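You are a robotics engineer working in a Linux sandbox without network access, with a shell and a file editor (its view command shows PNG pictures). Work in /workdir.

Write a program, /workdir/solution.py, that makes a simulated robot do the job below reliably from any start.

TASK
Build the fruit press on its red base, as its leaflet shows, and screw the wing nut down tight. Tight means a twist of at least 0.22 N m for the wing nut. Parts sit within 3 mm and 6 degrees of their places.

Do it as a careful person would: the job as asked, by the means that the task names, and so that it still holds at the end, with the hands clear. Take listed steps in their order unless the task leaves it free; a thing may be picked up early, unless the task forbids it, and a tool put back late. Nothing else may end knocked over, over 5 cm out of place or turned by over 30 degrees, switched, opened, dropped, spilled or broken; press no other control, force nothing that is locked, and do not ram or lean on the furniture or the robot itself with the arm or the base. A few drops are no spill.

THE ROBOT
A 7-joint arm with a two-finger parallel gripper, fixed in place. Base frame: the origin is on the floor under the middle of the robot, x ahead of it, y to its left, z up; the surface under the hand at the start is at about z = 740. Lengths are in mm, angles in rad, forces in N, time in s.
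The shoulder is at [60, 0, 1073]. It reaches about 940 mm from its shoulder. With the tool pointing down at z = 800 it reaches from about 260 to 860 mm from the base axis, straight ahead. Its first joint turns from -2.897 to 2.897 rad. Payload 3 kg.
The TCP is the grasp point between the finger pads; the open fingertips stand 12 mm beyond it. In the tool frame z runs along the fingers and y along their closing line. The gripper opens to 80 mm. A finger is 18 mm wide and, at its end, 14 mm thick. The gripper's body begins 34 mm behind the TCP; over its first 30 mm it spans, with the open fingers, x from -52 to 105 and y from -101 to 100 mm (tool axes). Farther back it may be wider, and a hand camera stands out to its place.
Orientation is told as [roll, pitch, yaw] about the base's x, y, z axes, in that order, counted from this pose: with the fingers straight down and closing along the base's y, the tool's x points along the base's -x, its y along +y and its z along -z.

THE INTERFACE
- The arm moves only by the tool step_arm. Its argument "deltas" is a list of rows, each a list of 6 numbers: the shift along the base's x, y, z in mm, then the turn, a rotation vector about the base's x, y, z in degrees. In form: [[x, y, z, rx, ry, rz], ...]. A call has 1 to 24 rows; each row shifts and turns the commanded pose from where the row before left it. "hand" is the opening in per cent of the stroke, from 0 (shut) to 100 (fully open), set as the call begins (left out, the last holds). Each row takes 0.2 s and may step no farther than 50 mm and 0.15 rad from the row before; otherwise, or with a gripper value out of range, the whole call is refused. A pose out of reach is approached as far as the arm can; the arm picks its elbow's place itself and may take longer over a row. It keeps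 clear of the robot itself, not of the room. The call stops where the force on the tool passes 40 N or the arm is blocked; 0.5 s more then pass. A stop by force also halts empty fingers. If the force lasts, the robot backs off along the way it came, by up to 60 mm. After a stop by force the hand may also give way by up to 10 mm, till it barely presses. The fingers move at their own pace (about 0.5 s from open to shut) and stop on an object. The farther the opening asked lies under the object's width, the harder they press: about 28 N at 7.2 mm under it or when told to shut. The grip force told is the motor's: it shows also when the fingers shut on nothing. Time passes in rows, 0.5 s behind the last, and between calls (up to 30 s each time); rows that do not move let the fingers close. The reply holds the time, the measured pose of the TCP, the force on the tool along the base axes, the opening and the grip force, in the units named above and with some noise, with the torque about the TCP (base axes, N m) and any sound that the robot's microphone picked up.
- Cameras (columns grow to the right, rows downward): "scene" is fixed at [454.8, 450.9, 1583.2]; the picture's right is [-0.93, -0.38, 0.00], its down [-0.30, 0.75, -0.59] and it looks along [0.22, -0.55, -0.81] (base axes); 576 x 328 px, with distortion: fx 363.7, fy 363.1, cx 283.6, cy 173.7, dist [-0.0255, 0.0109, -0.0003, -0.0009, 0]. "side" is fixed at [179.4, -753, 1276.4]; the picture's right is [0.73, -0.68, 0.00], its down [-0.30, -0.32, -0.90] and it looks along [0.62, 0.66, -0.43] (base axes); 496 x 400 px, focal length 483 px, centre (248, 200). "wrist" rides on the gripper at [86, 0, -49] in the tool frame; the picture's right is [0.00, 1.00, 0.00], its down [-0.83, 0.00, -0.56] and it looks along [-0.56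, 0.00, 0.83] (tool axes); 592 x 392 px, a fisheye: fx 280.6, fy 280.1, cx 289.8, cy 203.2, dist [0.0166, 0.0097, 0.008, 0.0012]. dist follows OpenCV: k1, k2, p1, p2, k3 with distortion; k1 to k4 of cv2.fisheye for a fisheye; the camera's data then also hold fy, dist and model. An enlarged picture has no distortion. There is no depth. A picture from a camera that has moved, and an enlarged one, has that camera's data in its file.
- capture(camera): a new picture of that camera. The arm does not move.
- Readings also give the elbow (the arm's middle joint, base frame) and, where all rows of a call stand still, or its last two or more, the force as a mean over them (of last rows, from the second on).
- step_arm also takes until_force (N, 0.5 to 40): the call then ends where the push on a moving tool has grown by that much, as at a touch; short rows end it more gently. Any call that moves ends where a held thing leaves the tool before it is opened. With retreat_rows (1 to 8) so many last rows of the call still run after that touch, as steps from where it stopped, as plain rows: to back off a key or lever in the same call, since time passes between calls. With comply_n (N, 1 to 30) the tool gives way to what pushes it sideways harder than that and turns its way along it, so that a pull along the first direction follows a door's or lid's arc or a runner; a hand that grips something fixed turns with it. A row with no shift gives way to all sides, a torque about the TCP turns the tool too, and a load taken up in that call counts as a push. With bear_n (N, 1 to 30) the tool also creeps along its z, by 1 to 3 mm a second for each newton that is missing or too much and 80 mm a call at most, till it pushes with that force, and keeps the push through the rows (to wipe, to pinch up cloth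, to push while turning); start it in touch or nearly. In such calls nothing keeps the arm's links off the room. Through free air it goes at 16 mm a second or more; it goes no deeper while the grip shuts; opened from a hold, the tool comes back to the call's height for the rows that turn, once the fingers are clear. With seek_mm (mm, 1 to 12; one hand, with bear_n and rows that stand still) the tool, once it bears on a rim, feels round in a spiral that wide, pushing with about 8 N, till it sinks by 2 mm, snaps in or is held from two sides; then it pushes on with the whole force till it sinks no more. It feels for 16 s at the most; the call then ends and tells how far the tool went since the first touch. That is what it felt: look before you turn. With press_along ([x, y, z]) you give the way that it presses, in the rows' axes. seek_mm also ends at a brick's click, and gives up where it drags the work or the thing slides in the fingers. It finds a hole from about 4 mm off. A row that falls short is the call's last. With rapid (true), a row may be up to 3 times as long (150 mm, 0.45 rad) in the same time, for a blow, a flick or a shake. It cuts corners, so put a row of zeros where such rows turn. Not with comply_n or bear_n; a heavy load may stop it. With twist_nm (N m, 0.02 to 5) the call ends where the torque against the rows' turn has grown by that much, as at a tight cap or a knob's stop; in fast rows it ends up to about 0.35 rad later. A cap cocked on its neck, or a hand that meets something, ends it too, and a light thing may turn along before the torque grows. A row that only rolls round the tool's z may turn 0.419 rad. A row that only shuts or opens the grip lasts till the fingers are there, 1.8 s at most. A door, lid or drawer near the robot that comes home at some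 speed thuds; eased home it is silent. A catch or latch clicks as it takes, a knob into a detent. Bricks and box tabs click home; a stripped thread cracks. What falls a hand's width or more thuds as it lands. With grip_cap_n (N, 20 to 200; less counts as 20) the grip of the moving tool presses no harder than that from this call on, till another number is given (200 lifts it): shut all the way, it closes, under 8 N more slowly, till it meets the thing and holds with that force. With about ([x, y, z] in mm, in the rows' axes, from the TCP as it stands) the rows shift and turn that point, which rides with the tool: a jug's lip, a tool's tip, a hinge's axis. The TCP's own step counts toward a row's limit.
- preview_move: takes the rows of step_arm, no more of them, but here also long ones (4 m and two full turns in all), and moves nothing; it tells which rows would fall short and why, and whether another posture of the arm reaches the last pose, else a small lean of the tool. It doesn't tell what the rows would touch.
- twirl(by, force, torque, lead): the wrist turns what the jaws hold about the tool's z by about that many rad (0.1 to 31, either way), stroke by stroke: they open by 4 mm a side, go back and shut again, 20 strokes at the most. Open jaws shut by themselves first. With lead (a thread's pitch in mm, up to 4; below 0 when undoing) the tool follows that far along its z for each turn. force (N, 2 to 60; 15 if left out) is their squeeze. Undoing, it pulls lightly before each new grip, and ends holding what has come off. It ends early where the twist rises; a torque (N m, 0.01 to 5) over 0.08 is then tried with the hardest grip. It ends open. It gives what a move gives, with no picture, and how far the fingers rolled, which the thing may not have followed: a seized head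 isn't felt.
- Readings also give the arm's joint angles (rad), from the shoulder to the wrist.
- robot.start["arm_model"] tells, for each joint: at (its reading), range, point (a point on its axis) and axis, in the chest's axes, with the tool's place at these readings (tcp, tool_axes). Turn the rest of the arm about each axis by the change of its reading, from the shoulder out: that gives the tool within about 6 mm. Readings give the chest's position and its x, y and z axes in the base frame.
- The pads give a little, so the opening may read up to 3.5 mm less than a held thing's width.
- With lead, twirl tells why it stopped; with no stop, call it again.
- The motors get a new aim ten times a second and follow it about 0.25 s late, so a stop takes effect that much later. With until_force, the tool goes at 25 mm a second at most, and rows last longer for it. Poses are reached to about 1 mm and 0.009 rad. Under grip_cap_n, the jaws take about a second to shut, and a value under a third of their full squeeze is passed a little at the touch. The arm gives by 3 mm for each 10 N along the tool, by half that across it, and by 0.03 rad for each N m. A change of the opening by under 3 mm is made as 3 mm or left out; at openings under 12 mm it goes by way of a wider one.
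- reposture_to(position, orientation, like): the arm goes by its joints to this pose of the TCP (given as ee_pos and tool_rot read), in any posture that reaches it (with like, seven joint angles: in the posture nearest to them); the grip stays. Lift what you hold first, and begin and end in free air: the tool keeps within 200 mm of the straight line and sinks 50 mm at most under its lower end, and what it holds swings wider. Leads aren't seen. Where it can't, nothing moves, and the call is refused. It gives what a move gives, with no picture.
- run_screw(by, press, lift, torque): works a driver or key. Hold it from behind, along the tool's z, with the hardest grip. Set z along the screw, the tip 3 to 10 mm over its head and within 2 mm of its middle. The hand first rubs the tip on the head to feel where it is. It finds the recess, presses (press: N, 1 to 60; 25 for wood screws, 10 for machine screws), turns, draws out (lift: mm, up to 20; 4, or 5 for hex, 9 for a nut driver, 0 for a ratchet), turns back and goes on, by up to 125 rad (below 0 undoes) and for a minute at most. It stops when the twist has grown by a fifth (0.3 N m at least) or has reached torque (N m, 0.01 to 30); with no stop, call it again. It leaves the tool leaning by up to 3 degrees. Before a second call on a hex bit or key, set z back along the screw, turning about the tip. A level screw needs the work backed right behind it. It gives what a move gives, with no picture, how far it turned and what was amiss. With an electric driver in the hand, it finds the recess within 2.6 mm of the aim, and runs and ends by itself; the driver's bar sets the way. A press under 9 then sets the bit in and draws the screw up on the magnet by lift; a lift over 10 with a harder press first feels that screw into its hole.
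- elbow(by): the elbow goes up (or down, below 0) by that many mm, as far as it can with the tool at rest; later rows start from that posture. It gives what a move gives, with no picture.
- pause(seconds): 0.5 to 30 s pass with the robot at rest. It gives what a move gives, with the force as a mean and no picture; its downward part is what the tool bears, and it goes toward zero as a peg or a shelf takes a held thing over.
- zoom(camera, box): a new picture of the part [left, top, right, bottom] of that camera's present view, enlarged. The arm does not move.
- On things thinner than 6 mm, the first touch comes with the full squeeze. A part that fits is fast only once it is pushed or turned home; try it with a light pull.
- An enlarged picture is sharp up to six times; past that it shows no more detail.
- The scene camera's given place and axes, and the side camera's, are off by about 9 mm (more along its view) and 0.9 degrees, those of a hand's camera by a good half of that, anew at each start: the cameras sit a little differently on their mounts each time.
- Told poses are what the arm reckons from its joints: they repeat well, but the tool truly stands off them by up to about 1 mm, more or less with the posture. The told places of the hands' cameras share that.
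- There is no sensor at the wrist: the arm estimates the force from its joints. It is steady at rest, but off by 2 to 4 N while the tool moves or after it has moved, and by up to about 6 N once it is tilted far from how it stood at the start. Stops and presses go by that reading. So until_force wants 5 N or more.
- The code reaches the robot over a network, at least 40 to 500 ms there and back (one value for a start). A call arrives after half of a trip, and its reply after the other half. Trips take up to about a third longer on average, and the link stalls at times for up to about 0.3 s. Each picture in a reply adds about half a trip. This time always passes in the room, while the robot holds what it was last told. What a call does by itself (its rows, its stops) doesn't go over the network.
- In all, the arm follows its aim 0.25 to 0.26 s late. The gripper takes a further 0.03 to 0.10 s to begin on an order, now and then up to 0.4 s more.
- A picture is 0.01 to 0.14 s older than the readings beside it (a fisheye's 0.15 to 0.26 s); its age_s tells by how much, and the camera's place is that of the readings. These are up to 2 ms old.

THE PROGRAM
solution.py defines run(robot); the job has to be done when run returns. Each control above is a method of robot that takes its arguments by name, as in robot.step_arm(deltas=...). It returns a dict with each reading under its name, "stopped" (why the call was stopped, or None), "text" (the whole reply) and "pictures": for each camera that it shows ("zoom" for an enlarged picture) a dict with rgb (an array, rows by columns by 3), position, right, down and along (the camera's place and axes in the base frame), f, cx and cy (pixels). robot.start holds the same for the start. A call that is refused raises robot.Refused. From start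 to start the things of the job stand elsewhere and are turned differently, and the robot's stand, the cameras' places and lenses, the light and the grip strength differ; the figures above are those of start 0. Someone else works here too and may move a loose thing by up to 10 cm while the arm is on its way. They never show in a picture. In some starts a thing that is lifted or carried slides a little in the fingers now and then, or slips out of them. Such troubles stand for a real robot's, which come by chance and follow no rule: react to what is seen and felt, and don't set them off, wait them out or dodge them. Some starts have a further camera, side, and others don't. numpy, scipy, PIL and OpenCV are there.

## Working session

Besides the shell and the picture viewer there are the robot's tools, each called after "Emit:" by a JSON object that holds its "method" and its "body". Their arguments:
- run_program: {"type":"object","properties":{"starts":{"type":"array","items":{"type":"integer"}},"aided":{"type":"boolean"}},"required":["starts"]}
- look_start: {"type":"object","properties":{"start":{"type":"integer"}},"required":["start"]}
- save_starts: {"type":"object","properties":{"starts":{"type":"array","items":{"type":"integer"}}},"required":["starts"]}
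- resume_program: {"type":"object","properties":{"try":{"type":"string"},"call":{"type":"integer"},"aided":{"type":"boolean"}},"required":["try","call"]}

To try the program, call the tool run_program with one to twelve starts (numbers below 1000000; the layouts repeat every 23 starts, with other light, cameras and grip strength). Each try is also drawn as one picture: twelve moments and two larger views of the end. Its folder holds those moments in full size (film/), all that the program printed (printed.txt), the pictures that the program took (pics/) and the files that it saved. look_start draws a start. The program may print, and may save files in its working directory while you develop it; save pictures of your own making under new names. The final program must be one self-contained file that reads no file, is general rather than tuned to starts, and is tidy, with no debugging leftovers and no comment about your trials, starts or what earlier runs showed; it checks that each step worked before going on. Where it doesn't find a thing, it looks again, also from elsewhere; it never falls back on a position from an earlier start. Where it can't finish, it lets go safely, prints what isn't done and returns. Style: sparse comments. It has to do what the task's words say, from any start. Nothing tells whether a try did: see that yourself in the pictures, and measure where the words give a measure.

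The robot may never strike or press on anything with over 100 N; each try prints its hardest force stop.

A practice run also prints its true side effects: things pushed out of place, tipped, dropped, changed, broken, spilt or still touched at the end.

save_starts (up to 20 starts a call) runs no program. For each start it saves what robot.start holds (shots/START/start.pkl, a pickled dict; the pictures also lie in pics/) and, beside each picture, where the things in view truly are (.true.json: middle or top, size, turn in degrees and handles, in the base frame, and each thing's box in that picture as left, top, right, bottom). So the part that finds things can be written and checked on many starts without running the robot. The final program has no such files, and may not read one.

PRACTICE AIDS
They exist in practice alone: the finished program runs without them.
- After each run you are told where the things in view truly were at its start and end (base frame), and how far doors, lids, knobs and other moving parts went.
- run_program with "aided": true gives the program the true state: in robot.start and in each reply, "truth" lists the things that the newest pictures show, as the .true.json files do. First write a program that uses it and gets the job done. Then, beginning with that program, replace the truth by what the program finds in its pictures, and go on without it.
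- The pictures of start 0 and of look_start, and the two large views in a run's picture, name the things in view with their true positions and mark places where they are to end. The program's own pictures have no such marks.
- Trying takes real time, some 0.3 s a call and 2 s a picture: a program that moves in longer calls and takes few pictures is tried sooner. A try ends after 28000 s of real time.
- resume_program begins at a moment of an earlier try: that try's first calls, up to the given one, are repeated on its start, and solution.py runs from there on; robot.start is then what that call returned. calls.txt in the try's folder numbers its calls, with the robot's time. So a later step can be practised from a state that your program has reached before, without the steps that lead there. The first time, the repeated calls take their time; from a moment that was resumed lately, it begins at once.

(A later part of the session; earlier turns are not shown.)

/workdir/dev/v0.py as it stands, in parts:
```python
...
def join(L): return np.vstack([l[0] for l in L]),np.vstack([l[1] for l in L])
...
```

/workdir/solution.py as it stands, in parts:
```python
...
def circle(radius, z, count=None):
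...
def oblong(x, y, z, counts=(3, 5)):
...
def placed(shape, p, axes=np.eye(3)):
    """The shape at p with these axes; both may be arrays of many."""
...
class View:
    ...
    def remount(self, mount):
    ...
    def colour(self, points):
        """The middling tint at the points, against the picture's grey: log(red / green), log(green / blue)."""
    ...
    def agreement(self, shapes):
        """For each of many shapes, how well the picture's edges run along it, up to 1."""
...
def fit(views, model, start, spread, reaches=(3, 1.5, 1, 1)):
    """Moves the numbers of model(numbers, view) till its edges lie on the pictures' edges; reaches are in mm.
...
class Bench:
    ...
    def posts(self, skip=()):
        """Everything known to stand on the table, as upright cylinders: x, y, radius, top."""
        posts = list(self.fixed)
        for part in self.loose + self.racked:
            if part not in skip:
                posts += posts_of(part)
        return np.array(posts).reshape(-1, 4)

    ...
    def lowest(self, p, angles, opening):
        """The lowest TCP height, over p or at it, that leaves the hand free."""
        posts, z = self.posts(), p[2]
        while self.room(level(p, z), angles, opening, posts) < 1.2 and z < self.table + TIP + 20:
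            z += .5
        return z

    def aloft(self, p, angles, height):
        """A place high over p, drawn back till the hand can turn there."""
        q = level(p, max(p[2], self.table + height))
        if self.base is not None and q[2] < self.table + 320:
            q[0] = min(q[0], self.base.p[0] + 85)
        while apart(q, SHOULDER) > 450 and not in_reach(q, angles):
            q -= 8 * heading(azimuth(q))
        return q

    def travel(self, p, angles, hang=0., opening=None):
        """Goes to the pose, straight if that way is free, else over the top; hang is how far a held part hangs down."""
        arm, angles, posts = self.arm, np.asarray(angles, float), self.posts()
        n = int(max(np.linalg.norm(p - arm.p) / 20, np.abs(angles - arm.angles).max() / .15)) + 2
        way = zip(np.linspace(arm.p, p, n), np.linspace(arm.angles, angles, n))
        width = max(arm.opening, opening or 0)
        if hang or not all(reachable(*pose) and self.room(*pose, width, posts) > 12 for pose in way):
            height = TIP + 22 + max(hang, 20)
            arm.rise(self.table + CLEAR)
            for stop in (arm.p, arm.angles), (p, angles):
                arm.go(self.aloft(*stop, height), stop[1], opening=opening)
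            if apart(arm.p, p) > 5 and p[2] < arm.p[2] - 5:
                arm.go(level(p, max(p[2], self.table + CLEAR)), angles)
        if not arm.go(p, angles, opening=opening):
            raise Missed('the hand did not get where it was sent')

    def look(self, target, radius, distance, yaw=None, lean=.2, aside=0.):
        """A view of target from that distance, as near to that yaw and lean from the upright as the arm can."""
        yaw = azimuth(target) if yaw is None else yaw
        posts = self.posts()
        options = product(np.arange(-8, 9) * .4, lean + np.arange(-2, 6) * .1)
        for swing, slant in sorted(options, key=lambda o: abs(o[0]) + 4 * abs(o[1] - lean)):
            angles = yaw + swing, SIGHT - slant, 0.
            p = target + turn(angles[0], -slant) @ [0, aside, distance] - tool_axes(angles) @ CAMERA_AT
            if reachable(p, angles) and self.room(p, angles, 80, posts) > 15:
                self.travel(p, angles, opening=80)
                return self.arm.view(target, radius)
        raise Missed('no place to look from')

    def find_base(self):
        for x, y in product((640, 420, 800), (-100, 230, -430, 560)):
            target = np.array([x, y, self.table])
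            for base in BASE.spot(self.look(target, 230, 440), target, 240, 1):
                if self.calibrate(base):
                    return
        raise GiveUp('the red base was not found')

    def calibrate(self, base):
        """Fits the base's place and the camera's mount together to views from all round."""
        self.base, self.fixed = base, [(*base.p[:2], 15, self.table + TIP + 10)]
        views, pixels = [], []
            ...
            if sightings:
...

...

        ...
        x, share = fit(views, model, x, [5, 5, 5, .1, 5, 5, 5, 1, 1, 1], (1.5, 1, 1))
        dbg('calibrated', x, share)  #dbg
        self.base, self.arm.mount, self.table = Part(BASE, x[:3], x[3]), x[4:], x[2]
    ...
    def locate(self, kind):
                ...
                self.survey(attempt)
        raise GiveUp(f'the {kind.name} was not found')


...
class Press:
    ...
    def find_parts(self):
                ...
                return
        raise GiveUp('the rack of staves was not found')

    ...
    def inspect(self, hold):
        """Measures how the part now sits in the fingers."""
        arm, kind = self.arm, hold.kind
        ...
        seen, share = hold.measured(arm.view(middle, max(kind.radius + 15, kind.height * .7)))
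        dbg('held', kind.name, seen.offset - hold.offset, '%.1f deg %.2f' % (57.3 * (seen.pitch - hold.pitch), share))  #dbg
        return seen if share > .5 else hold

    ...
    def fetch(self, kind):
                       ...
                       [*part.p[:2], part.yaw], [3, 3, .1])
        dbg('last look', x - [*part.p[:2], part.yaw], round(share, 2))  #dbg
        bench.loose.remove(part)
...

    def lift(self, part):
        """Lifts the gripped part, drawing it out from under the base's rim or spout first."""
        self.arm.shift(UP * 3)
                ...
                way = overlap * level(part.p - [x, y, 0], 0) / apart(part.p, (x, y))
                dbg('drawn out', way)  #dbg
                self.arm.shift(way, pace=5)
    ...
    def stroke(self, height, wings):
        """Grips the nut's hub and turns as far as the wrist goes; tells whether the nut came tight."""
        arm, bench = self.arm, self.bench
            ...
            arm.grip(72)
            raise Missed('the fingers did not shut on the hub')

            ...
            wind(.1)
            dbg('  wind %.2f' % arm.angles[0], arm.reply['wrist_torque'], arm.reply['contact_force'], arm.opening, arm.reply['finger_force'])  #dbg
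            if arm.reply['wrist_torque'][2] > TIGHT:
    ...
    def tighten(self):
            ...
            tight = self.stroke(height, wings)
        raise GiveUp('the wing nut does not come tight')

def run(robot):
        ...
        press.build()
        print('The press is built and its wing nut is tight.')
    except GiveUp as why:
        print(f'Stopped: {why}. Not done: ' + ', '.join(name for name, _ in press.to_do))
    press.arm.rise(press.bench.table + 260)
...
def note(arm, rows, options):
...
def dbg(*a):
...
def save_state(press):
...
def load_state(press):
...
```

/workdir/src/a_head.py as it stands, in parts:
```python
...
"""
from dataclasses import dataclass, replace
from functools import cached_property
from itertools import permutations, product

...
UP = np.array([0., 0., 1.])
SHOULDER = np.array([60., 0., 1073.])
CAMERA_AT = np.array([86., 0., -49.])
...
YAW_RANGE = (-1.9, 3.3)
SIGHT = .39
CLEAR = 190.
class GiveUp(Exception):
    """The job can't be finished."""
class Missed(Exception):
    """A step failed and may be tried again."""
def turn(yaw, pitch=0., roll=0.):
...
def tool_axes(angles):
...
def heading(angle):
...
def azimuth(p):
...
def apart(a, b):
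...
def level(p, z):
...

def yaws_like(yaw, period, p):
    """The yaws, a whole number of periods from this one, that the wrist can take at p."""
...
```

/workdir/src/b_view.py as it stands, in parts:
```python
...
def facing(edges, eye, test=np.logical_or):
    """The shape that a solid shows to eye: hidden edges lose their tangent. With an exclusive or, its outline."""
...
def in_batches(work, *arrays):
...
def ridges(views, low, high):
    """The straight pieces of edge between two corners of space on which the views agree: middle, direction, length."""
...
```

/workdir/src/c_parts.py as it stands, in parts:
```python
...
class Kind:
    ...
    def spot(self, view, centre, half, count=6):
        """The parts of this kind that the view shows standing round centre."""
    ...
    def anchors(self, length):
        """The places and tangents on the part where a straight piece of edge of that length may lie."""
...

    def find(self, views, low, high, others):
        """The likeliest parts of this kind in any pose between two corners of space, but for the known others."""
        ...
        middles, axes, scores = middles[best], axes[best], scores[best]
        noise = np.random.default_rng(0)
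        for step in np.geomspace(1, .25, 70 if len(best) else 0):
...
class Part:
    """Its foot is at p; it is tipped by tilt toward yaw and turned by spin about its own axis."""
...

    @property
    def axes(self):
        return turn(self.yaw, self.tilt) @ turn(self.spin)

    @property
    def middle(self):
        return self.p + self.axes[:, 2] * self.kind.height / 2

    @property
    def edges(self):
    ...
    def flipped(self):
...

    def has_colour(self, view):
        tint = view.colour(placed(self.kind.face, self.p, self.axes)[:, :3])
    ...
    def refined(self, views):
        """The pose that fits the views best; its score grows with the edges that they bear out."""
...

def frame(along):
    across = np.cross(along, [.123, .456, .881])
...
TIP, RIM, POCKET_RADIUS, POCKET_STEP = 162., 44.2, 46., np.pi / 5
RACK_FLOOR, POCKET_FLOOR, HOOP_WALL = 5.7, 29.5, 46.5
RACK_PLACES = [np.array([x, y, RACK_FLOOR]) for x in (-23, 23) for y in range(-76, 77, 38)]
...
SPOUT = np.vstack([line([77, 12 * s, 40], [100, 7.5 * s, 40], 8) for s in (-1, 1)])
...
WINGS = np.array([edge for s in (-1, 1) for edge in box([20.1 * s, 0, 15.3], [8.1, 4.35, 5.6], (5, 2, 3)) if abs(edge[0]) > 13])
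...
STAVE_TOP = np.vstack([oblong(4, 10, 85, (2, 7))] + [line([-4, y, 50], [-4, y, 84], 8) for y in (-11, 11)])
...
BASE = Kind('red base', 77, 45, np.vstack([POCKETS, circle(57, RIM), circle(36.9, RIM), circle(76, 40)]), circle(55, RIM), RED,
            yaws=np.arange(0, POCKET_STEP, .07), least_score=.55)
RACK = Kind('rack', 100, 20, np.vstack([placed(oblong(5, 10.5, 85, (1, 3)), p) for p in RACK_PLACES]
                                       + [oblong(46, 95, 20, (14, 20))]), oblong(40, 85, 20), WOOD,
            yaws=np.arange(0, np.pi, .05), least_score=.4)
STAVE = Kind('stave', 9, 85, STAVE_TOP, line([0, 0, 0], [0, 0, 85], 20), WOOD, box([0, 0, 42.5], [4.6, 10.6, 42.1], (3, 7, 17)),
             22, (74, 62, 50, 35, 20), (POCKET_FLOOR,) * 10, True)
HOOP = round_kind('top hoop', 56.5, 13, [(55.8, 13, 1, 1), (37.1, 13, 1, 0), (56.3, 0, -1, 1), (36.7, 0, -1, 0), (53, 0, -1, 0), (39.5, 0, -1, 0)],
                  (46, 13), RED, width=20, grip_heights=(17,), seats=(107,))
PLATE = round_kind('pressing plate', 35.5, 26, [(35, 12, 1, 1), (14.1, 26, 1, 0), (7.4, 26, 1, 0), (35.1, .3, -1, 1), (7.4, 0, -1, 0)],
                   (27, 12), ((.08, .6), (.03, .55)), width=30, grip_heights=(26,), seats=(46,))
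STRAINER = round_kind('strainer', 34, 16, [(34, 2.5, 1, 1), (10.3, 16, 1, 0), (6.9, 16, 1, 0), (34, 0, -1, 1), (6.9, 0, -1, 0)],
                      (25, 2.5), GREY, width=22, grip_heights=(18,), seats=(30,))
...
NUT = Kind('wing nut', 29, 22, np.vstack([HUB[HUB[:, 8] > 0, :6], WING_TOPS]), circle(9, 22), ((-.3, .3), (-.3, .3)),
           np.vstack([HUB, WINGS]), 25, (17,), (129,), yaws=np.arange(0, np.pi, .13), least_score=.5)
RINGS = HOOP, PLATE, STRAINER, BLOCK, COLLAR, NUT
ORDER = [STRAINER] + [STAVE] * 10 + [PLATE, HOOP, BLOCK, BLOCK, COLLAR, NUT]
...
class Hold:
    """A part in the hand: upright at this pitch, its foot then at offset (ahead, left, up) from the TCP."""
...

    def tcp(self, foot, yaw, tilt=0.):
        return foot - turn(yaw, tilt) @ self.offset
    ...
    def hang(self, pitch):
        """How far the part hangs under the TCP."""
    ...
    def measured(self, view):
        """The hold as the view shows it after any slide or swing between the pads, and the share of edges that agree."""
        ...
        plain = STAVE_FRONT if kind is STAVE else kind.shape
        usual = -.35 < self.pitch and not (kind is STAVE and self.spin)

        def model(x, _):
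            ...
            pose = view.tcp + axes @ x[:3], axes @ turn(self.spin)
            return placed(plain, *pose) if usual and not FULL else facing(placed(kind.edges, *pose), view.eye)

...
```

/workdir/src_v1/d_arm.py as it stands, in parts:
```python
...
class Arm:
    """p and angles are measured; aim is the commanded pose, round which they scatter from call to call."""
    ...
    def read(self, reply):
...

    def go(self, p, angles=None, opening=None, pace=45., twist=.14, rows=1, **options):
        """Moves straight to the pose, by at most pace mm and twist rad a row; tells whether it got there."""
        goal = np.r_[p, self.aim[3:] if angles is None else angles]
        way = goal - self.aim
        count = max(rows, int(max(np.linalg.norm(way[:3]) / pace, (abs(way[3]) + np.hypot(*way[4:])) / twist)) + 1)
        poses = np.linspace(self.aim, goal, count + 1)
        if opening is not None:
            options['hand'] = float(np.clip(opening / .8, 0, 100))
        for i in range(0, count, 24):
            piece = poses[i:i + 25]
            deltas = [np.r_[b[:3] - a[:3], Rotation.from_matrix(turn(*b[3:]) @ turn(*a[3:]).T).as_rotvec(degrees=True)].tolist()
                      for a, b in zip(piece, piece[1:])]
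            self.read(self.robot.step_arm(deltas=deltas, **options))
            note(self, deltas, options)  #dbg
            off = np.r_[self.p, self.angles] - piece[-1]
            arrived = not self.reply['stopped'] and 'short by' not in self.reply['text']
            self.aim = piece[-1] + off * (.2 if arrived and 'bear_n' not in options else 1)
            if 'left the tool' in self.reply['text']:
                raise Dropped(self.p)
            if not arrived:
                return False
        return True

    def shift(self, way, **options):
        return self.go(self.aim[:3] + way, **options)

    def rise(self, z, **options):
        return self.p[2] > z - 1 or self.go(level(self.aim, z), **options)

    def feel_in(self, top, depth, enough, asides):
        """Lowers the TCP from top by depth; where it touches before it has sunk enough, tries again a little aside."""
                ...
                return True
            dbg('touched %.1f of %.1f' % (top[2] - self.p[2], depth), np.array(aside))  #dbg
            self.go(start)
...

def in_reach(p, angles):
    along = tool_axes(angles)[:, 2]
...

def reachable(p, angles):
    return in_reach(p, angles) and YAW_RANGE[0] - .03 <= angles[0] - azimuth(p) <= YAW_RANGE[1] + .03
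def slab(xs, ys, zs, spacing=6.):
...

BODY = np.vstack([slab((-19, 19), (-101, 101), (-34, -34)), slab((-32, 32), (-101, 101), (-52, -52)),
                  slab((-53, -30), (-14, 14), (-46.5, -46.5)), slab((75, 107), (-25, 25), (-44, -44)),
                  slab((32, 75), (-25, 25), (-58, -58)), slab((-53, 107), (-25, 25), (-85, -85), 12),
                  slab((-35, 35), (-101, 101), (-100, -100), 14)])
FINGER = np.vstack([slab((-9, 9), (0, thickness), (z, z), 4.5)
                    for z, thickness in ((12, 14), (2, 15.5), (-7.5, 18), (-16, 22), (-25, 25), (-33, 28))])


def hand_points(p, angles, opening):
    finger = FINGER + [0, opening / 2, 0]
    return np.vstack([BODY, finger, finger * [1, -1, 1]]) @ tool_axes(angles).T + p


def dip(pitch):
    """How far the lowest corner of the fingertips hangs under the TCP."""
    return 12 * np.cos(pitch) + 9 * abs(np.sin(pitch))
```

```bash
cd /workdir; python3 - <<'EOF'
s=open('src/a_head.py').read()
s=s.replace("from dataclasses","from collections import Counter\nfrom dataclasses")
s=s.replace('''def yaws_like''','''def wrapped(angle, period):
    return (angle + period / 2) % period - period / 2


def yaws_like''')
open('src/a_head.py','w').write(s)

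s=open('src/c_parts.py').read()
s=s.replace(" and not FULL","").replace("[(35, 12, 1, 1), (14.1, 26, 1, 0), (7.4, 26, 1, 0), (35.1, .3, -1, 1)","[(34.3, 12, 1, 1), (14, 26, 1, 0), (7.5, 26, 1, 0), (34.8, .3, -1, 1)")
a=s.index("    def find(self"); b=s.index("        noise = np.random")
s=s[:a]+'''    def taken(self, middles, axes, posts):
        """Which of these poses run into the posts."""
        def inside(middles, axes):
            beside, above = gaps(placed(self.face[2::4, :3], middles - axes[..., 2] * self.height / 2, axes), posts)
            return ((beside < -1) & (above < 1.5)).any(-1).mean(-1)
        return in_batches(inside, middles, axes) > .35

    def find(self, views, low, high, posts):
        """The likeliest parts of this kind, in any pose, between two corners of space and outside the posts."""
        spins = Rotation.from_rotvec(np.outer(np.arange(0, 2 * np.pi, .18), [1, 0, 0])).as_matrix()
        middles, axes = [np.zeros((0, 3))], [np.zeros((0, 3, 3))]
        for place, along, length in ridges(views, low, high):
            for (anchor, tangent), sense in product(self.anchors(length), (1, -1)):
                axes.append(frame(along * sense) @ spins @ frame(tangent).T)
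                middles.append(place + axes[-1] @ (UP * self.height / 2 - anchor))
        middles, axes = np.vstack(middles), np.vstack(axes)
        scores = self.scores(views, middles, axes) - (middles[:, 2] < low[2] + 3)
        best = np.argsort(-scores)[:8000]
        best = best[~self.taken(middles[best], axes[best], posts)][:300]
        middles, axes, scores = middles[best], axes[best], scores[best]
'''+s[b:]
s=s.replace('''    def has_colour(self, view):''','''    def met_from(self, yaw):
        """The same pose told for a hand at that yaw; None if it leans toward one of the fingers."""
        ahead, left, up = self.axes[:, 2] @ turn(yaw)
        if abs(left) < .12:
            tilt = np.arctan2(ahead, up)
            own = turn(yaw, tilt).T @ self.axes
            foot = self.middle - turn(yaw, tilt) @ UP * self.kind.height / 2
            return Part(self.kind, foot, yaw, self.score, tilt, wrapped(np.arctan2(own[1, 0], own[0, 0]), np.pi))

    def has_colour(self, view):''')
s=s.replace('''def frame(along):''','''def gaps(points, posts):
    """How far each point lies beside and above each post."""
    return np.hypot(points[..., :1] - posts[:, 0], points[..., 1:2] - posts[:, 1]) - posts[:, 2], points[..., 2:] - posts[:, 3]


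def frame(along):''')
s=s.replace('''    def tcp(self, foot, yaw, tilt=0.):''','''    @property
    def width(self):
        if self.kind is STAVE:
            return 22 * abs(np.cos(self.spin)) + 10 * abs(np.sin(self.spin))
        if self.kind is NUT and abs(self.spin) > 1:
            return 56.5
        return 71 if self.kind is PLATE and abs(self.pitch) > 1.8 else self.kind.width

    def tcp(self, foot, yaw, tilt=0.):''')
s=s.replace("usual = -.35 < self.pitch and","usual = -.35 < self.pitch < 1.2 and")
open('src/c_parts.py','w').write(s)

s=open('src/d_arm.py').read()
a=s.index("    def go(self"); b=s.index("    def shift(")
s=s[:a]+'''    def go(self, p, angles=None, opening=None, pace=45., twist=.14, rows=1, **options):
        """Moves straight to the pose, by at most pace mm and twist rad a row; tells whether it got there."""
        goal = np.r_[p, self.aim[3:] if angles is None else angles]
        way = goal - self.aim
        count = max(rows, int(max(np.linalg.norm(way[:3]) / pace, (abs(way[3]) + np.hypot(*way[4:])) / twist)) + 1)
        poses = np.linspace(self.aim, goal, count + 1)
        if opening is not None:
            options['hand'] = float(np.clip(opening / .8, 0, 100))
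        for i in range(0, count, 24):
            piece = poses[i:i + 25]
            self.read(self.robot.step_arm(deltas=deltas(piece), **options))
            note(self, deltas(piece), options)  #dbg
            off = np.r_[self.p, self.angles] - piece[-1]
            arrived = not self.reply['stopped'] and 'short by' not in self.reply['text']
            self.aim = piece[-1] + off * (.2 if arrived and 'bear_n' not in options else 1)
            if 'left the tool' in self.reply['text']:
                raise Missed('it slipped out of the fingers')
            if not arrived:
                return False
        return True

    def could_go(self, stops):
        """Whether the arm's joints can follow a way through these poses."""
        corners = [self.aim] + [np.r_[stop] for stop in stops]
        poses = [self.aim] + [pose for a, b in zip(corners, corners[1:]) for pose in np.linspace(a, b, 4)[1:]]
        text = self.robot.preview_move(deltas=deltas(poses))['text']
        if 'short' in text: dbg('preview', text[:300])  #dbg
        return 'short by' not in text

'''+s[b:]
a=s.index("def in_reach("); b=s.index("def reachable(")
s=s[:a]+'''def deltas(poses):
    return [np.r_[b[:3] - a[:3], Rotation.from_matrix(turn(*b[3:]) @ turn(*a[3:]).T).as_rotvec(degrees=True)].tolist()
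            for a, b in zip(poses, poses[1:])]


def wrist_joints(p, angles):
    along = tool_axes(angles)[:, 2]
    last = p - 207 * along
    back = SHOULDER - last
    back -= (back @ along) * along
    return last, last + 88 * back / np.linalg.norm(back)


def in_reach(p, angles):
    return 250 < np.linalg.norm(wrist_joints(p, angles)[1] - SHOULDER) < 706 and apart(p, SHOULDER) > 230


'''+s[b:]
a=s.index("BODY = ")
s=s[:a]+'''BODY = np.vstack([slab((-19, 19), (-101, 101), (-34, -34)), slab((-32, 32), (-101, 101), (-52, -52)),
                  slab((-53, -30), (-14, 14), (-46.5, -46.5)), slab((75, 107), (-25, 25), (-44, -44)),
                  slab((32, 75), (-25, 25), (-58, -58)), slab((-53, 107), (-25, 25), (-85, -85), 12),
                  slab((-35, 35), (-101, 101), (-100, -100), 14), circle(52, -120, 30)[:, :3], circle(52, -150, 30)[:, :3]])
JOINT = np.vstack([circle(66 * np.cos(a), -66 * np.sin(a), 20)[:, :3] for a in (0, .5, .9, 1.3)])
FINGER = np.vstack([slab((-9, 9), (0, thickness), (z, z), 4.5)
                    for z, thickness in ((12, 14), (2, 15.5), (-7.5, 18), (-16, 22), (-25, 25), (-33, 28))])


def hand_points(p, angles, opening):
    """Points on the hand's body, its fingers and the wrist."""
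    finger = FINGER + [0, opening / 2, 0]
    hand = np.vstack([BODY, finger, finger * [1, -1, 1]]) @ tool_axes(angles).T + p
    return np.vstack([hand] + [JOINT + joint for joint in wrist_joints(p, angles)])


def dip(pitch):
    """How far the lowest corner of the fingertips hangs under the TCP."""
    return 12 * abs(np.cos(pitch)) + 9 * abs(np.sin(pitch))


def sag(pitch):
    """How high over a flat top the TCP has to stay."""
    return max(dip(pitch) + 1.5, 8 - (BODY @ tool_axes((0, pitch, 0))[2]).min())
'''
open('src/d_arm.py','w').write(s)
EOF
cat > src/e_bench.py <<'EOF'
# ---------------------------------------------------------------- the bench: what lies where, and safe ways over it

class Bench:
    def __init__(self, arm):
        self.arm = arm
        self.table = 740.
        self.base = self.rack = None
        self.base_posts, self.loose, self.placed = [], [], []

    def on_base(self, height):
        return self.base.p + UP * height

    def at_hand(self, kind):
        return [part for part in self.loose if part.kind is kind]

    def wanted(self, kind):
        return ORDER[len(self.placed):].count(kind)

    def seats(self, kind):
        """The places where the next part of this kind may sit."""
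        if kind is not STAVE:
            return [Part(kind, self.on_base(kind.seats[-self.wanted(kind)]))]
        pockets = [Part(STAVE, self.on_base(POCKET_FLOOR) + POCKET_RADIUS * heading(angle), angle)
                   for angle in self.base.yaw + np.arange(10) * POCKET_STEP]
        return [pocket for pocket in pockets if all(apart(pocket.p, part.p) > 5 for part in self.placed)]

    # ------------------------------------------------------------ keeping clear

    def posts(self, skip=(), base=True):
        """Everything known to stand on the table, as upright cylinders: x, y, radius, top."""
        parts = [part for part in [self.rack] + self.loose + self.placed if part and part not in skip]
        return np.array(self.base_posts * base + [post for part in parts for post in part.posts()]).reshape(-1, 4)

    @staticmethod
    def near_gaps(points, posts):
        low, high = points.min(0) - 20, points.max(0) + 20
        near = ((posts[:, :2] + posts[:, 2:3] > low[:2]) & (posts[:, :2] - posts[:, 2:3] < high[:2])).all(1)
        posts = posts[near & (posts[:, 3] > low[2])]
        return gaps(points[points[:, 2] < posts[:, 3].max(initial=0) + 20], posts)

    def room(self, p, angles, opening, posts):
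        """The gap, up to 20 mm, between the hand and the posts or the leaflet, which leans behind the base."""
        if self.base is None:
            return 20.
        points = hand_points(p, angles, opening)
        x, _, z = (points - self.base.p).T
        gap = np.maximum(np.minimum(165 + .55 * z, 205) - x, z - 290).min(initial=20)
        beside, above = self.near_gaps(points, posts)
        return np.where((beside > 0) & (above > 0), np.hypot(beside, above), np.maximum(beside, above)).min(initial=gap)

    def lowest(self, p, angles, opening, posts, margin=1.2):
        """The lowest TCP height, over p or at it, that leaves the hand free."""
        beside, above = self.near_gaps(hand_points(p, angles, opening), posts)
        return max(p[2] + margin - above[beside < margin].min(initial=margin), self.table + sag(angles[1]))

    def aloft(self, p, angles, height):
        """A place high over p, drawn back till the hand can turn there."""
        q = level(p, max(p[2], self.table + height))
        if self.base is not None and q[2] < self.table + 320:
            q[0] = min(q[0], self.base.p[0] + 85)
        while apart(q, SHOULDER) > 450 and not in_reach(q, angles):
            q -= 8 * heading(azimuth(q))
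        return q, angles

    def way(self, p, angles, hold=None):
        """The stops of a way over the top of everything, from the hand to a place above p."""
        ends = [(self.arm.p, self.arm.angles), (p, np.array(angles, float))]
        mild = [(q, np.array([a[0], np.clip(a[1], -.45, .45), 0])) for q, a in ends]
        pitches = [pitch for (_, a), (_, b) in zip(ends, mild) for pitch in np.linspace(a[1], b[1], 3)]
        height = TIP + 20 + max(max(sag(pitch), hold.hang(pitch) if hold else 0, 22) for pitch in pitches)
        first, last = ((level(q, max(q[2], self.table + TIP + 15 + sag(a[1]))), a) for q, a in ends)
        return [first] + [self.aloft(*stop, height) for stop in (ends[0], *mild, ends[1])] + [last]

    def travel(self, p, angles, opening=None, hold=None, **last_leg):
        """Goes to the pose, straight if the hand is empty and that way is free."""
        arm, posts = self.arm, self.posts()
        n = int(max(np.linalg.norm(p - arm.p) / 20, np.abs(angles - arm.angles).max() / .15)) + 2
        straight = zip(np.linspace(arm.p, p, n), np.linspace(arm.angles, angles, n))
        width = max(arm.opening, opening or 0)
        if hold or not all(reachable(*pose) and self.room(*pose, width, posts) > 12 for pose in straight):
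            for stop in self.way(p, angles, hold):
                if np.abs((np.r_[stop] - arm.aim) / [3, 3, 3, .03, .03, .03]).max() > 1:
                    arm.go(*stop, opening=opening)
                    if arm.reply['stopped']:
                        raise Missed('the hand met something on its way')
            if apart(arm.p, p) > 10:
                raise Missed('the arm does not reach there')
        if not arm.go(p, angles, opening=opening, **last_leg):
            raise Missed('the hand did not get where it was sent')

    def free_spots(self, hold, tilt):
        """Poses of the hand that set the held part down on bare table, the best first."""
        posts, pitch, options = self.posts(), hold.pitch + tilt, []
        for x, y in product(range(-190, 61, 25), range(-380, 381, 40)):
            p = self.base.p + [x, y, hold.hang(pitch)]
            space = gaps(p, posts)[0].min()
            if p[0] > 380 and space > 75:
                for yaw in azimuth(p) + np.arange(-3, 7) * np.pi / 6:
                    angles = yaw, pitch, 0.
                    if all(reachable(p + UP * up, angles) for up in (0, TIP + 60)):
                        cost = apart(p, self.arm.p) / 10 - min(space, 130) + 6 * abs(yaw - azimuth(p)) + abs(apart(p, SHOULDER) - 500) / 10
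                        options.append((cost, p, angles))
        for _, p, angles in sorted(options, key=lambda option: option[0]):
            if self.room(p, angles, hold.width + 8, posts) > 15:
                yield p, angles

    # ------------------------------------------------------------ looking

    def look(self, target, radius, distance, yaw=None, lean=.2, aside=0.):
        """A view of target from that distance, as near to that yaw and lean from the upright as the arm can."""
        yaw = azimuth(target) if yaw is None else yaw
        posts = self.posts()
        options = product(np.arange(-8, 9) * .4, lean + np.arange(-2, 6) * .1, (0, 40, 80))
        for swing, slant, back in sorted(options, key=lambda o: abs(o[0]) + 4 * abs(o[1] - lean) + o[2] / 30):
            angles = yaw + swing, SIGHT - slant, 0.
            p = target + turn(angles[0], -slant) @ [0, aside, distance + back] - tool_axes(angles) @ CAMERA_AT
            if reachable(p, angles) and p[2] > self.table + 100 and self.room(p, angles, 80, posts) > 15:
                self.travel(p, angles, opening=80)
                return self.arm.view(target, radius)
        raise Missed('there is no place to look from')

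    def look_about(self, target, radius, distance):
        return [self.look(target, radius, distance, azimuth(target) + swing, lean)
                for swing, lean in ((0, .05), (-1.3, .45), (0, .6), (1.3, .45))]

    def find_base(self):
        for x, y in product((640, 420, 800), (-100, 230, -430, 560)):
            target = np.array([x, y, self.table])
            for base in BASE.spot(self.look(target, 230, 440), target, 240, 1):
                self.base, self.base_posts = base, [(*base.p[:2], 15, self.table + TIP + 10)]
                if self.calibrate(base):
                    return
                self.base, self.base_posts = None, []
        raise GiveUp('the red base was not found')

    def calibrate(self, base):
        """Fits the base's place and the camera's mount together to views from all round."""
        views, pixels = [], []
        for distance, swing, lean, aside in ((300, 0, .2, 0), (250, 0, .3, -170), (230, -1.5, .5, 0), (200, 0, .65, 0),
                                             (250, 0, .3, 170), (380, 1.2, .35, 0), (230, 1.5, .05, 0), (240, 2.8, .35, 0)):
            view = self.look(self.on_base(RIM), 85, distance, azimuth(base.p) + swing, lean, aside)
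            sightings = [seen for z in range(-20, 21, 5) for seen in BASE.spot(view, base.p + UP * z, 32, 1)]
            if sightings:
                seen = max(sightings, key=lambda seen: seen.score)
                yaw = base.yaw + wrapped(seen.yaw - base.yaw, POCKET_STEP)
                x, share = fit([view], lambda x, _: placed(BASE.shape, x[:3], turn(x[3])), [*seen.p, yaw], [5, 5, 10, .1])
                dbg('base', x, round(seen.score, 2), round(share, 2))  #dbg
                if share > .55:
                    views.append(view)
                    pixels.append(view.pixels(placed(BASE.shape, x[:3], turn(x[3]))[:, :3]))
        if len(views) < 5:
            return False

        def model(x, view):
            view.remount(x[4:])
            return placed(BASE.shape, x[:3], turn(x[3]))

        def misses(x):
            return np.concatenate([view.pixels(model(x, view)[:, :3]) - u for view, u in zip(views, pixels)]).ravel()

        x = least_squares(misses, np.r_[base.p, base.yaw, np.zeros(6)], loss='soft_l1').x
        x, share = fit(views, model, x, [5, 5, 5, .1, 5, 5, 5, 1, 1, 1], (2, 1.5, 1, 1, 1))
        dbg('calibrated', x, share, len(views))  #dbg
        self.base, self.arm.mount, self.table = Part(BASE, x[:3], x[3]), x[4:], x[2]
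        for view in views:
            view.remount(x[4:])
        spout = max(x[3] + np.arange(10) * POCKET_STEP, key=lambda yaw: sum(
            fit([view], lambda d, _: placed(SPOUT, x[:3], turn(yaw + d[0])), [0], [.005], (1.5,))[1] for view in views))
        self.base_posts = [(*(x[:3] + out * heading(spout + side))[:2], radius, self.table + top) for out, side, radius, top in (
            (0, 0, 77, RIM), (82, 0, 12, 40), (93, 0, 9, 40), (80, np.pi / 2, 13, 12), (80, -np.pi / 2, 13, 12), (0, 0, 5.5, TIP))]
        return True

    def areas(self, aside=0):
        """The middles of views that cover the work area."""
        columns = np.array([-360, -120, 120, 360]) + aside
        rows = (self.base.p[0] + 30, columns), (max(self.base.p[0] - 200 - abs(aside), 330), columns[::-1])
        return [np.array([x, self.base.p[1] + y, self.table]) for x, ys in rows for y in ys]

    def in_work_area(self, p):
        return p[0] < self.base.p[0] + 190 and abs(p[1] - self.base.p[1]) < 545

    def take_stock(self, views):
        """Keeps the best sightings that can be the rings still wanted; older knowledge fills the gaps."""
        sightings = [part for (view, centre), kind in product(views, RINGS) if self.wanted(kind)
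                     for part in kind.spot(view, centre, 220) if apart(part.p, self.base.p) > 55 and self.in_work_area(part.p)]
        kept = []
        for parts in sightings, [part for part in self.loose if part.kind is not STAVE]:
            for part in sorted(parts, key=lambda part: (RINGS.index(part.kind), -part.score)):
                if (sum(other.kind is part.kind for other in kept) < self.wanted(part.kind)
                        and all(apart(part.p, other.p) > .6 * (part.kind.radius + other.kind.radius) for other in kept)):
                    kept.append(part)
        self.loose = kept + self.at_hand(STAVE)
        dbg('stock', [(p.kind.name.split()[-1], p.p[:2].round(1).tolist(), round(float(p.score), 2)) for p in kept])  #dbg

    def survey(self):
        """Looks over the work area for the rings and the rack, again from other places while some are missing."""
        for aside, swing in (0, 0), (90, .9), (-90, -.9):
            views = [(self.look(centre, 210, 420, azimuth(centre) + swing), centre) for centre in self.areas(aside)]
            self.take_stock(views)
            racks = [rack for view, centre in views if self.rack is None for rack in RACK.spot(view, centre, 220)]
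            for guess in sorted(racks, key=lambda rack: -rack.score)[:3]:
                if self.rack is None:
                    self.measure_rack(guess)
            if len(self.loose) == len(ORDER):
                return
        if self.rack is None:
            raise GiveUp('the rack of staves was not found')

    def measure_rack(self, guess):
        for rack in RACK.spot(self.look(guess.p + UP * 55, 125, 350), guess.p, 90, 1):
            dbg('rack', rack.p, rack.yaw, rack.score)  #dbg
            if rack.score > .5:
                self.rack = rack
                self.loose += [Part(STAVE, rack.p + rack.axes @ place, rack.yaw) for place in RACK_PLACES]

    def follow_rack(self):
        """Finds the rack again, with the staves that it still holds; tells whether it had been moved."""
        rack = self.rack
        places = {stave: (stave.p - rack.p) @ rack.axes for stave in self.at_hand(STAVE)}
        places = {stave: place for stave, place in places.items() if (np.abs(place) < [46, 95, 30]).all() and not stave.tilt}
        tops = [placed(oblong(5, 10.5, 85, (1, 3)), place) for place in places.values()]
        kind = replace(RACK, shape=np.vstack(tops + [oblong(46, 95, 20, (14, 20))]), yaws=rack.yaw + np.arange(-1.2, 1.2, .04))
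        for seen in kind.spot(self.look(rack.p + UP * 40, 210, 420), rack.p, 130, 1):
            dbg('rack again', seen.p - rack.p, seen.yaw - rack.yaw, seen.score)  #dbg
            if seen.score > .5 and apart(seen.p, rack.p) + 80 * abs(seen.yaw - rack.yaw) > 3:
                for stave, place in places.items():
                    stave.p, stave.yaw = seen.p + seen.axes @ place, stave.yaw + seen.yaw - rack.yaw
                rack.p, rack.yaw = seen.p, seen.yaw
                return True
        return False

    def search(self, kind, where):
        """Looks for a lost part in any pose, first round where, then all over the work area."""
        for centre in [level(where, self.table)] + sorted(self.areas(), key=lambda centre: apart(centre, where)):
            centre[0] = min(centre[0], self.base.p[0] + 80)
            views, posts = self.look_about(centre + UP * 20, 190, 380), self.posts(base=False)
            guesses = kind.spot(views[0], centre, 200) if kind in RINGS else []
            guesses += kind.find(views, centre - [200, 200, 2], centre + [200, 200, TIP + 10], posts)
            tried = []
            for guess in guesses:
                if (len(tried) < 3 and guess.score > .5 and self.plausible(guess, views)
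                        and all(np.linalg.norm(guess.middle - other.middle) > 25 for other in tried)):
                    tried.append(guess)
                    part = self.examine(guess)
                    if part:
                        return part
        raise GiveUp(f'the {kind.name} was not found')

    def plausible(self, part, views):
        return (self.in_work_area(part.middle) and part.edges[:, 2].min() > self.table - 4
                and 2 * sum(part.has_colour(view) for view in views) >= len(views)
                and not part.kind.taken(part.middle[None], part.axes[None], self.posts(base=False))[0])

    def examine(self, guess):
        """The part near the guess as close views show it, or None."""
        kind, middle = guess.kind, guess.middle
        reach = max(kind.radius, kind.height / 2) + 25
        views = self.look_about(middle, reach, 230)
        low = np.maximum(middle - reach, [-np.inf, -np.inf, self.table - 2])
        guesses = [guess] + kind.find(views, low, middle + reach, self.posts(base=False))[:4]
        guesses += [] if kind.two_way else [guess.flipped() for guess in guesses[:2]]
        parts = [part for part in (guess.refined(views) for guess in guesses) if self.plausible(part, views)]
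        part = max(parts, key=lambda part: part.score, default=None)
        dbg('examined', kind.name, middle, [(p.middle.round(1), round(p.tilt, 2), round(p.score, 2)) for p in parts])  #dbg
        if part is None or part.score < .58:
            return None
        if part.tilt < min(.12, 2.5 / kind.radius):
            foot = part.p + (part.axes[:, 2] - UP) * kind.height
            return Part(kind, level(foot, self.table) if foot[2] < self.table + 3 else foot, part.yaw + part.spin, part.score)
        return part
EOF
cat > src/f_job.py <<'EOF'
# ---------------------------------------------------------------- the job

PITCHES = 0., -.1, .1, -.2, .2, -.3, .3, -.45, .45, -.6, .6, .7, .8, .95, 1.1
LEAD, THREAD_START, TIGHT = 1.75 / (2 * np.pi), 139., .6
ROUND_ABOUT = [(0, 0)] + [tuple(r * heading(a)[:2]) for r in (1.6, 3.2) for a in np.arange(6) * 1.05 + r]


def fits_at_once(hold):
    """Whether a ring held so can go straight over the spindle."""
    return hold.kind is not STAVE and -.25 < hold.pitch < .85


def resting_tilt(hold):
    """The tilt in which the hand can set the held part down: upright if it can, else on its side, else None."""
    for tilt in (0., -np.sign(hold.pitch) * np.pi / 2)[:1 if hold.kind in (STRAINER, NUT) else 2]:
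        pitch = hold.pitch + tilt
        if abs(pitch) < 1.02 and hold.hang(pitch) > sag(pitch) - 1.5:
            return tilt


class Press:
    def __init__(self, robot):
        self.arm = Arm(robot)
        self.bench = Bench(self.arm)
        self.hold = self.lost = None
        self.failed_grips = []
        self.tight = False

    def build(self):
        bench, tries = self.bench, Counter()
        load_state(self)  #dbg
        while not self.tight:
            task = self.to_do()[0]
            tries[task] += 1
            if tries[task] > 10:
                raise GiveUp(f'{task} failed again and again')
            save_state(self)  #dbg
            try:
                self.next_step()
            except (Missed, self.arm.robot.Refused) as why:
                print(f'{task}: {why}; trying again')
                dbg('MISSED', task, why)  #dbg
                if self.hold:
                    self.arm.grip(0)
                    if not self.holds():
                        self.hold, self.lost = None, (self.hold.kind, self.arm.p)
                self.arm.rise(bench.table + CLEAR)

    def to_do(self):
        names = [kind.name + f' {ORDER[:i + 1].count(kind)}' * (len(kind.seats) > 1) for i, kind in enumerate(ORDER)]
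        return ['finding the parts'] * (self.bench.rack is None) + names[len(self.bench.placed):] + ['tightening the wing nut']

    def next_step(self):
        bench = self.bench
        if bench.rack is None:
            self.arm.rise(bench.table + 330)
            bench.find_base()
            bench.survey()
        elif self.hold:
            self.set_down()
        elif self.lost:
            self.find_again(*self.lost)
        elif len(bench.placed) == len(ORDER):
            self.tighten()
        else:
            kind = ORDER[len(bench.placed)]
            if not bench.at_hand(kind):
                self.lost = kind, bench.base.p
            elif kind is STAVE:
                self.fit_stave()
            else:
                self.fit_ring(kind)

    def find_again(self, kind, where):
        """Finds a lost part; it may have fallen into its seat."""
        bench = self.bench
        seats = bench.seats(kind)
        if kind in RINGS and kind is not NUT and apart(where, bench.base.p) < 60 and self.sits(seats[0]):
            part = seats[0]
        else:
            part = bench.search(kind, where)
        dbg('found', kind.name, part.p, part.yaw, part.tilt, part.spin, part.score)  #dbg
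        for seat in seats:
            if apart(part.p, seat.p) < 7 and abs(part.p[2] - seat.p[2]) < (16 if kind is NUT else 3.5) and part.tilt < .15:
                bench.placed.append(seat)
                break
        else:
            bench.loose.append(part)
        self.lost = None

    def withdraw(self):
        """Sets down whatever the hand still holds and lifts it clear."""
        arm = self.arm
        try:
            if self.hold:
                self.set_down()
        except (GiveUp, Missed):
            if self.holds():
                arm.go(level(arm.p, self.bench.table + sag(arm.angles[1])), until_force=7)
                arm.grip(arm.opening + 8)
        arm.rise(self.bench.table + 260)

    # ------------------------------------------------------------ in the hand

    def holds(self):
        return -3.5 < self.arm.opening - self.hold.width < 2

    def inspect(self):
        """Measures how the part now sits in the fingers."""
        arm, hold = self.arm, self.hold
        if not self.holds():
            raise Missed('it is no longer in the fingers')
        middle = hold.part(arm.p, arm.angles).middle
        seen, share = hold.measured(arm.view(middle, max(hold.kind.radius + 18, hold.kind.height * .7)))
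        dbg('held', hold.kind.name, seen.offset - hold.offset, '%.1f deg %.2f' % (57.3 * (seen.pitch - hold.pitch), share))  #dbg
        if share > .5:
            self.hold = seen
        return self.hold

    def release(self, by):
        if not self.holds():
            raise Missed('it is no longer in the fingers')
        self.hold = None
        self.arm.grip(self.arm.opening + by)
        self.arm.shift(UP * 16, pace=8)
        self.arm.rise(self.bench.table + CLEAR)

    def set_down(self):
        """Sets the held part on a bare piece of table, to be taken anew from there."""
        arm, bench, tilt = self.arm, self.bench, resting_tilt(self.hold) or 0.
        for p, angles in islice(bench.free_spots(self.hold, tilt), 30):
            if arm.could_go(bench.way(p, angles, self.hold) + [(p, angles)]):
                break
        else:
            raise GiveUp('there is no free place to set a part down')
        dbg('set down', p, np.round(angles, 2), tilt)  #dbg
        bench.travel(p + UP * 45, angles, hold=self.hold)
        hold = self.inspect()
        angles = angles[0], hold.pitch + tilt, 0.
        p[2] = bench.table + max(hold.hang(angles[1]) - .3, sag(angles[1]) - 1.5)
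        arm.go(p + UP * 30, angles)
        if not arm.go(p, pace=3, until_force=7) and arm.p[2] > p[2] + 5:
            bench.base_posts.append((*p[:2], 40, bench.table + 30))
            raise Missed('something lies where it was to be set down')
        part = hold.part(level(arm.p, bench.table + hold.hang(angles[1])), angles)
        dbg('down at', arm.p[2] - p[2], part.p)  #dbg
        self.release(8)
        bench.loose.append(part if tilt else Part(part.kind, level(part.p, bench.table), part.yaw + part.spin, 1.))

    def insert(self, seat, yaw, mouth, hover, enough):
        """Lowers the held part through the height mouth, as near to its seat as the hand gets, and lets go."""
        arm, bench, mouth = self.arm, self.bench, level(seat.p, self.bench.table + mouth)
        bench.travel(self.hold.tcp(mouth + UP * hover, yaw), (yaw, self.hold.pitch, 0), hold=self.hold)
        for asides in ROUND_ABOUT[:1], ROUND_ABOUT[:7], ROUND_ABOUT:
            hold = self.inspect()
            angles, top = (yaw, hold.pitch, 0), hold.tcp(mouth + UP * 4, yaw)
            arm.go(top + UP * (hover - 4), angles)
            arm.go(top + UP * 6)
            home = hold.tcp(seat.p + UP * (2 if seat.kind is STAVE else .5), yaw)
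            depth = top[2] - bench.lowest(home, angles, hold.width + 4.5, bench.posts())
            if depth < 5.5:
                break
            if arm.feel_in(top, depth, min(4 + enough, depth - 1), asides):
                dbg('release', arm.p, '%.1f of %.1f' % (top[2] - 4 - arm.p[2], depth - 4))  #dbg
                self.release(4.5)
                return
            arm.go(top + UP * (hover - 4))
        raise Missed('it does not go into its place')

    def sits(self, seat):
        """Whether a part shows in that seat, from here or from other sides."""
        kind, yaw = seat.kind, self.arm.angles[0]
        top = seat.p + UP * kind.height
        for swing in 0, 1.2, -1.2:
            if kind is STAVE and not swing:
                view = self.arm.view(top - UP * 10, 30)
            else:
                view = self.bench.look(top, kind.radius + 20, TIP + 130 - kind.seats[0], yaw + swing, .3)
            axes = turn(seat.yaw + np.pi * (np.cos(self.arm.angles[0] - seat.yaw) < 0))
            spread = [2, 2, 2] if kind is STAVE else [.5, .5, 3]
            x, share = fit([view], lambda x, _: placed(kind.shape, x, axes), seat.p, spread, (3, 1.5, 1, 1))
            score = view.agreement(placed(kind.shape, x, axes)[None])[0]
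            dbg('seat', kind.name, x - seat.p, round(share, 2), round(score, 2), view.colour(placed(kind.face, x)[:, :3]))  #dbg
            if share > .35 and np.abs(x - seat.p).max() < 5:
                return True
        return False

    def check(self, seat):
        if not self.sits(seat):
            self.lost = seat.kind, seat.p
            raise Missed('it does not show in its place')
        self.bench.placed.append(seat)

    # ------------------------------------------------------------ taking a part in any pose

    def grips(self, part):
        """The ways to hold the part that lead on: cost, hold, and the part's pose as the hand meets it."""
        kind = part.kind
        ends = [part, part.flipped()] if kind.two_way else [part]
        for pose in filter(None, (end.met_from(yaw) for end in ends for yaw in yaws_like(part.yaw, np.pi / 12, part.p))):
            if kind is NUT and .45 < abs(pose.spin) < 1.43 or kind is STAVE and not part.tilt and abs(np.sin(2 * pose.spin)) > .3:
                continue
            for pitch, height, aside in product(PITCHES, kind.grip_heights, (-HOOP_WALL, HOOP_WALL) if kind is HOOP else (0,)):
                upright = wrapped(pitch - pose.tilt, 2 * np.pi)
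                if kind is STAVE and (kind.height - height) * np.cos(upright) > 24 or kind.two_way and abs(upright) > 1.8:
                    continue
                height += dip(upright) - 12
                height = kind.height - height if abs(upright) > 1.8 else height
                hold = Hold(kind, -np.array([0, aside, height]), upright, pose.spin)
                yield 14 * abs(pitch) + 2 * abs(pose.spin) * (kind is NUT), hold, pose, pitch

    def plan_grip(self, part):
        """The hold, the TCP's place, the hand's angles, the opening and the room of the best grip, or None."""
        bench, kind = self.bench, part.kind
        posts, options = bench.posts(skip=[part]), []
        for cost, hold, pose, pitch in self.grips(part):
            p, angles = hold.tcp(pose.p, pose.yaw, pose.tilt), (pose.yaw, pitch, 0.)
            if not (reachable(p, angles) and reachable(level(p, bench.table + CLEAR), angles)):
                continue
            for play in 16, 8:
                opening = min(hold.width + play, 80)
                raised = level(p, bench.lowest(p, angles, opening, posts, 1.5))
                if raised[2] - p[2] > 2.5 + (dip(pitch) * abs(np.sin(pose.tilt)) if kind is STAVE else 0):
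                    continue
                held = replace(hold, offset=(pose.p - raised) @ turn(pose.yaw, pose.tilt))
                room, rest = bench.room(raised, angles, opening, posts), resting_tilt(held)
                if room > 1.4 and (fits_at_once(held) or rest is not None):
                    outward = np.abs(hand_points(p, angles, 0)[:len(BODY), 1] - bench.base.p[1]).max()
                    failures = sum(np.abs((np.r_[p, angles] - old) / [15, 15, 15, .4, .2, 1]).max() < 1 for old in self.failed_grips)
                    more = (0 if fits_at_once(held) else 30 if rest else 8) + 20 * failures + max(outward - 480, 0) / 15
                    more += .4 * abs(pose.yaw - azimuth(p)) - min(room, 9) - play / 8
                    options.append((cost + more, held, raised, angles, opening, room))
        for option in sorted(options, key=lambda option: option[0])[:40]:
            if self.arm.could_go(bench.way(*option[2:4]) + [option[2:4]]):
                dbg('grip', kind.name, len(options), option[1].offset, round(option[1].pitch, 2), *(np.round(v, 2) for v in (option[0], *option[2:])))  #dbg
                return option[1:]

    def fetch(self, part, hold, p, angles, opening, room):
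        arm, bench, kind = self.arm, self.bench, part.kind
        self.failed_grips.append(np.r_[p, angles])
        bench.travel(p + UP * 30, angles, opening, **(dict(until_force=10) if room < 8 else {}))
        view = arm.view(part.middle, max(kind.radius, kind.height / 2) + 12)
        shape = facing(part.edges, view.eye) if part.tilt or kind is STAVE else placed(kind.shape, part.p, part.axes)
        shape[:, :3] -= part.p
        x, share = fit([view], lambda x, _: placed(shape, part.p + [*x[:2], 0], turn(x[2])), np.zeros(3), [3, 3, .1])
        dbg('last look', x, round(share, 2))  #dbg
        bench.loose.remove(part)
        self.lost = kind, part.p
        if share < .45:
            self.failed_grips.pop()
            raise Missed('it is not where it was seen')
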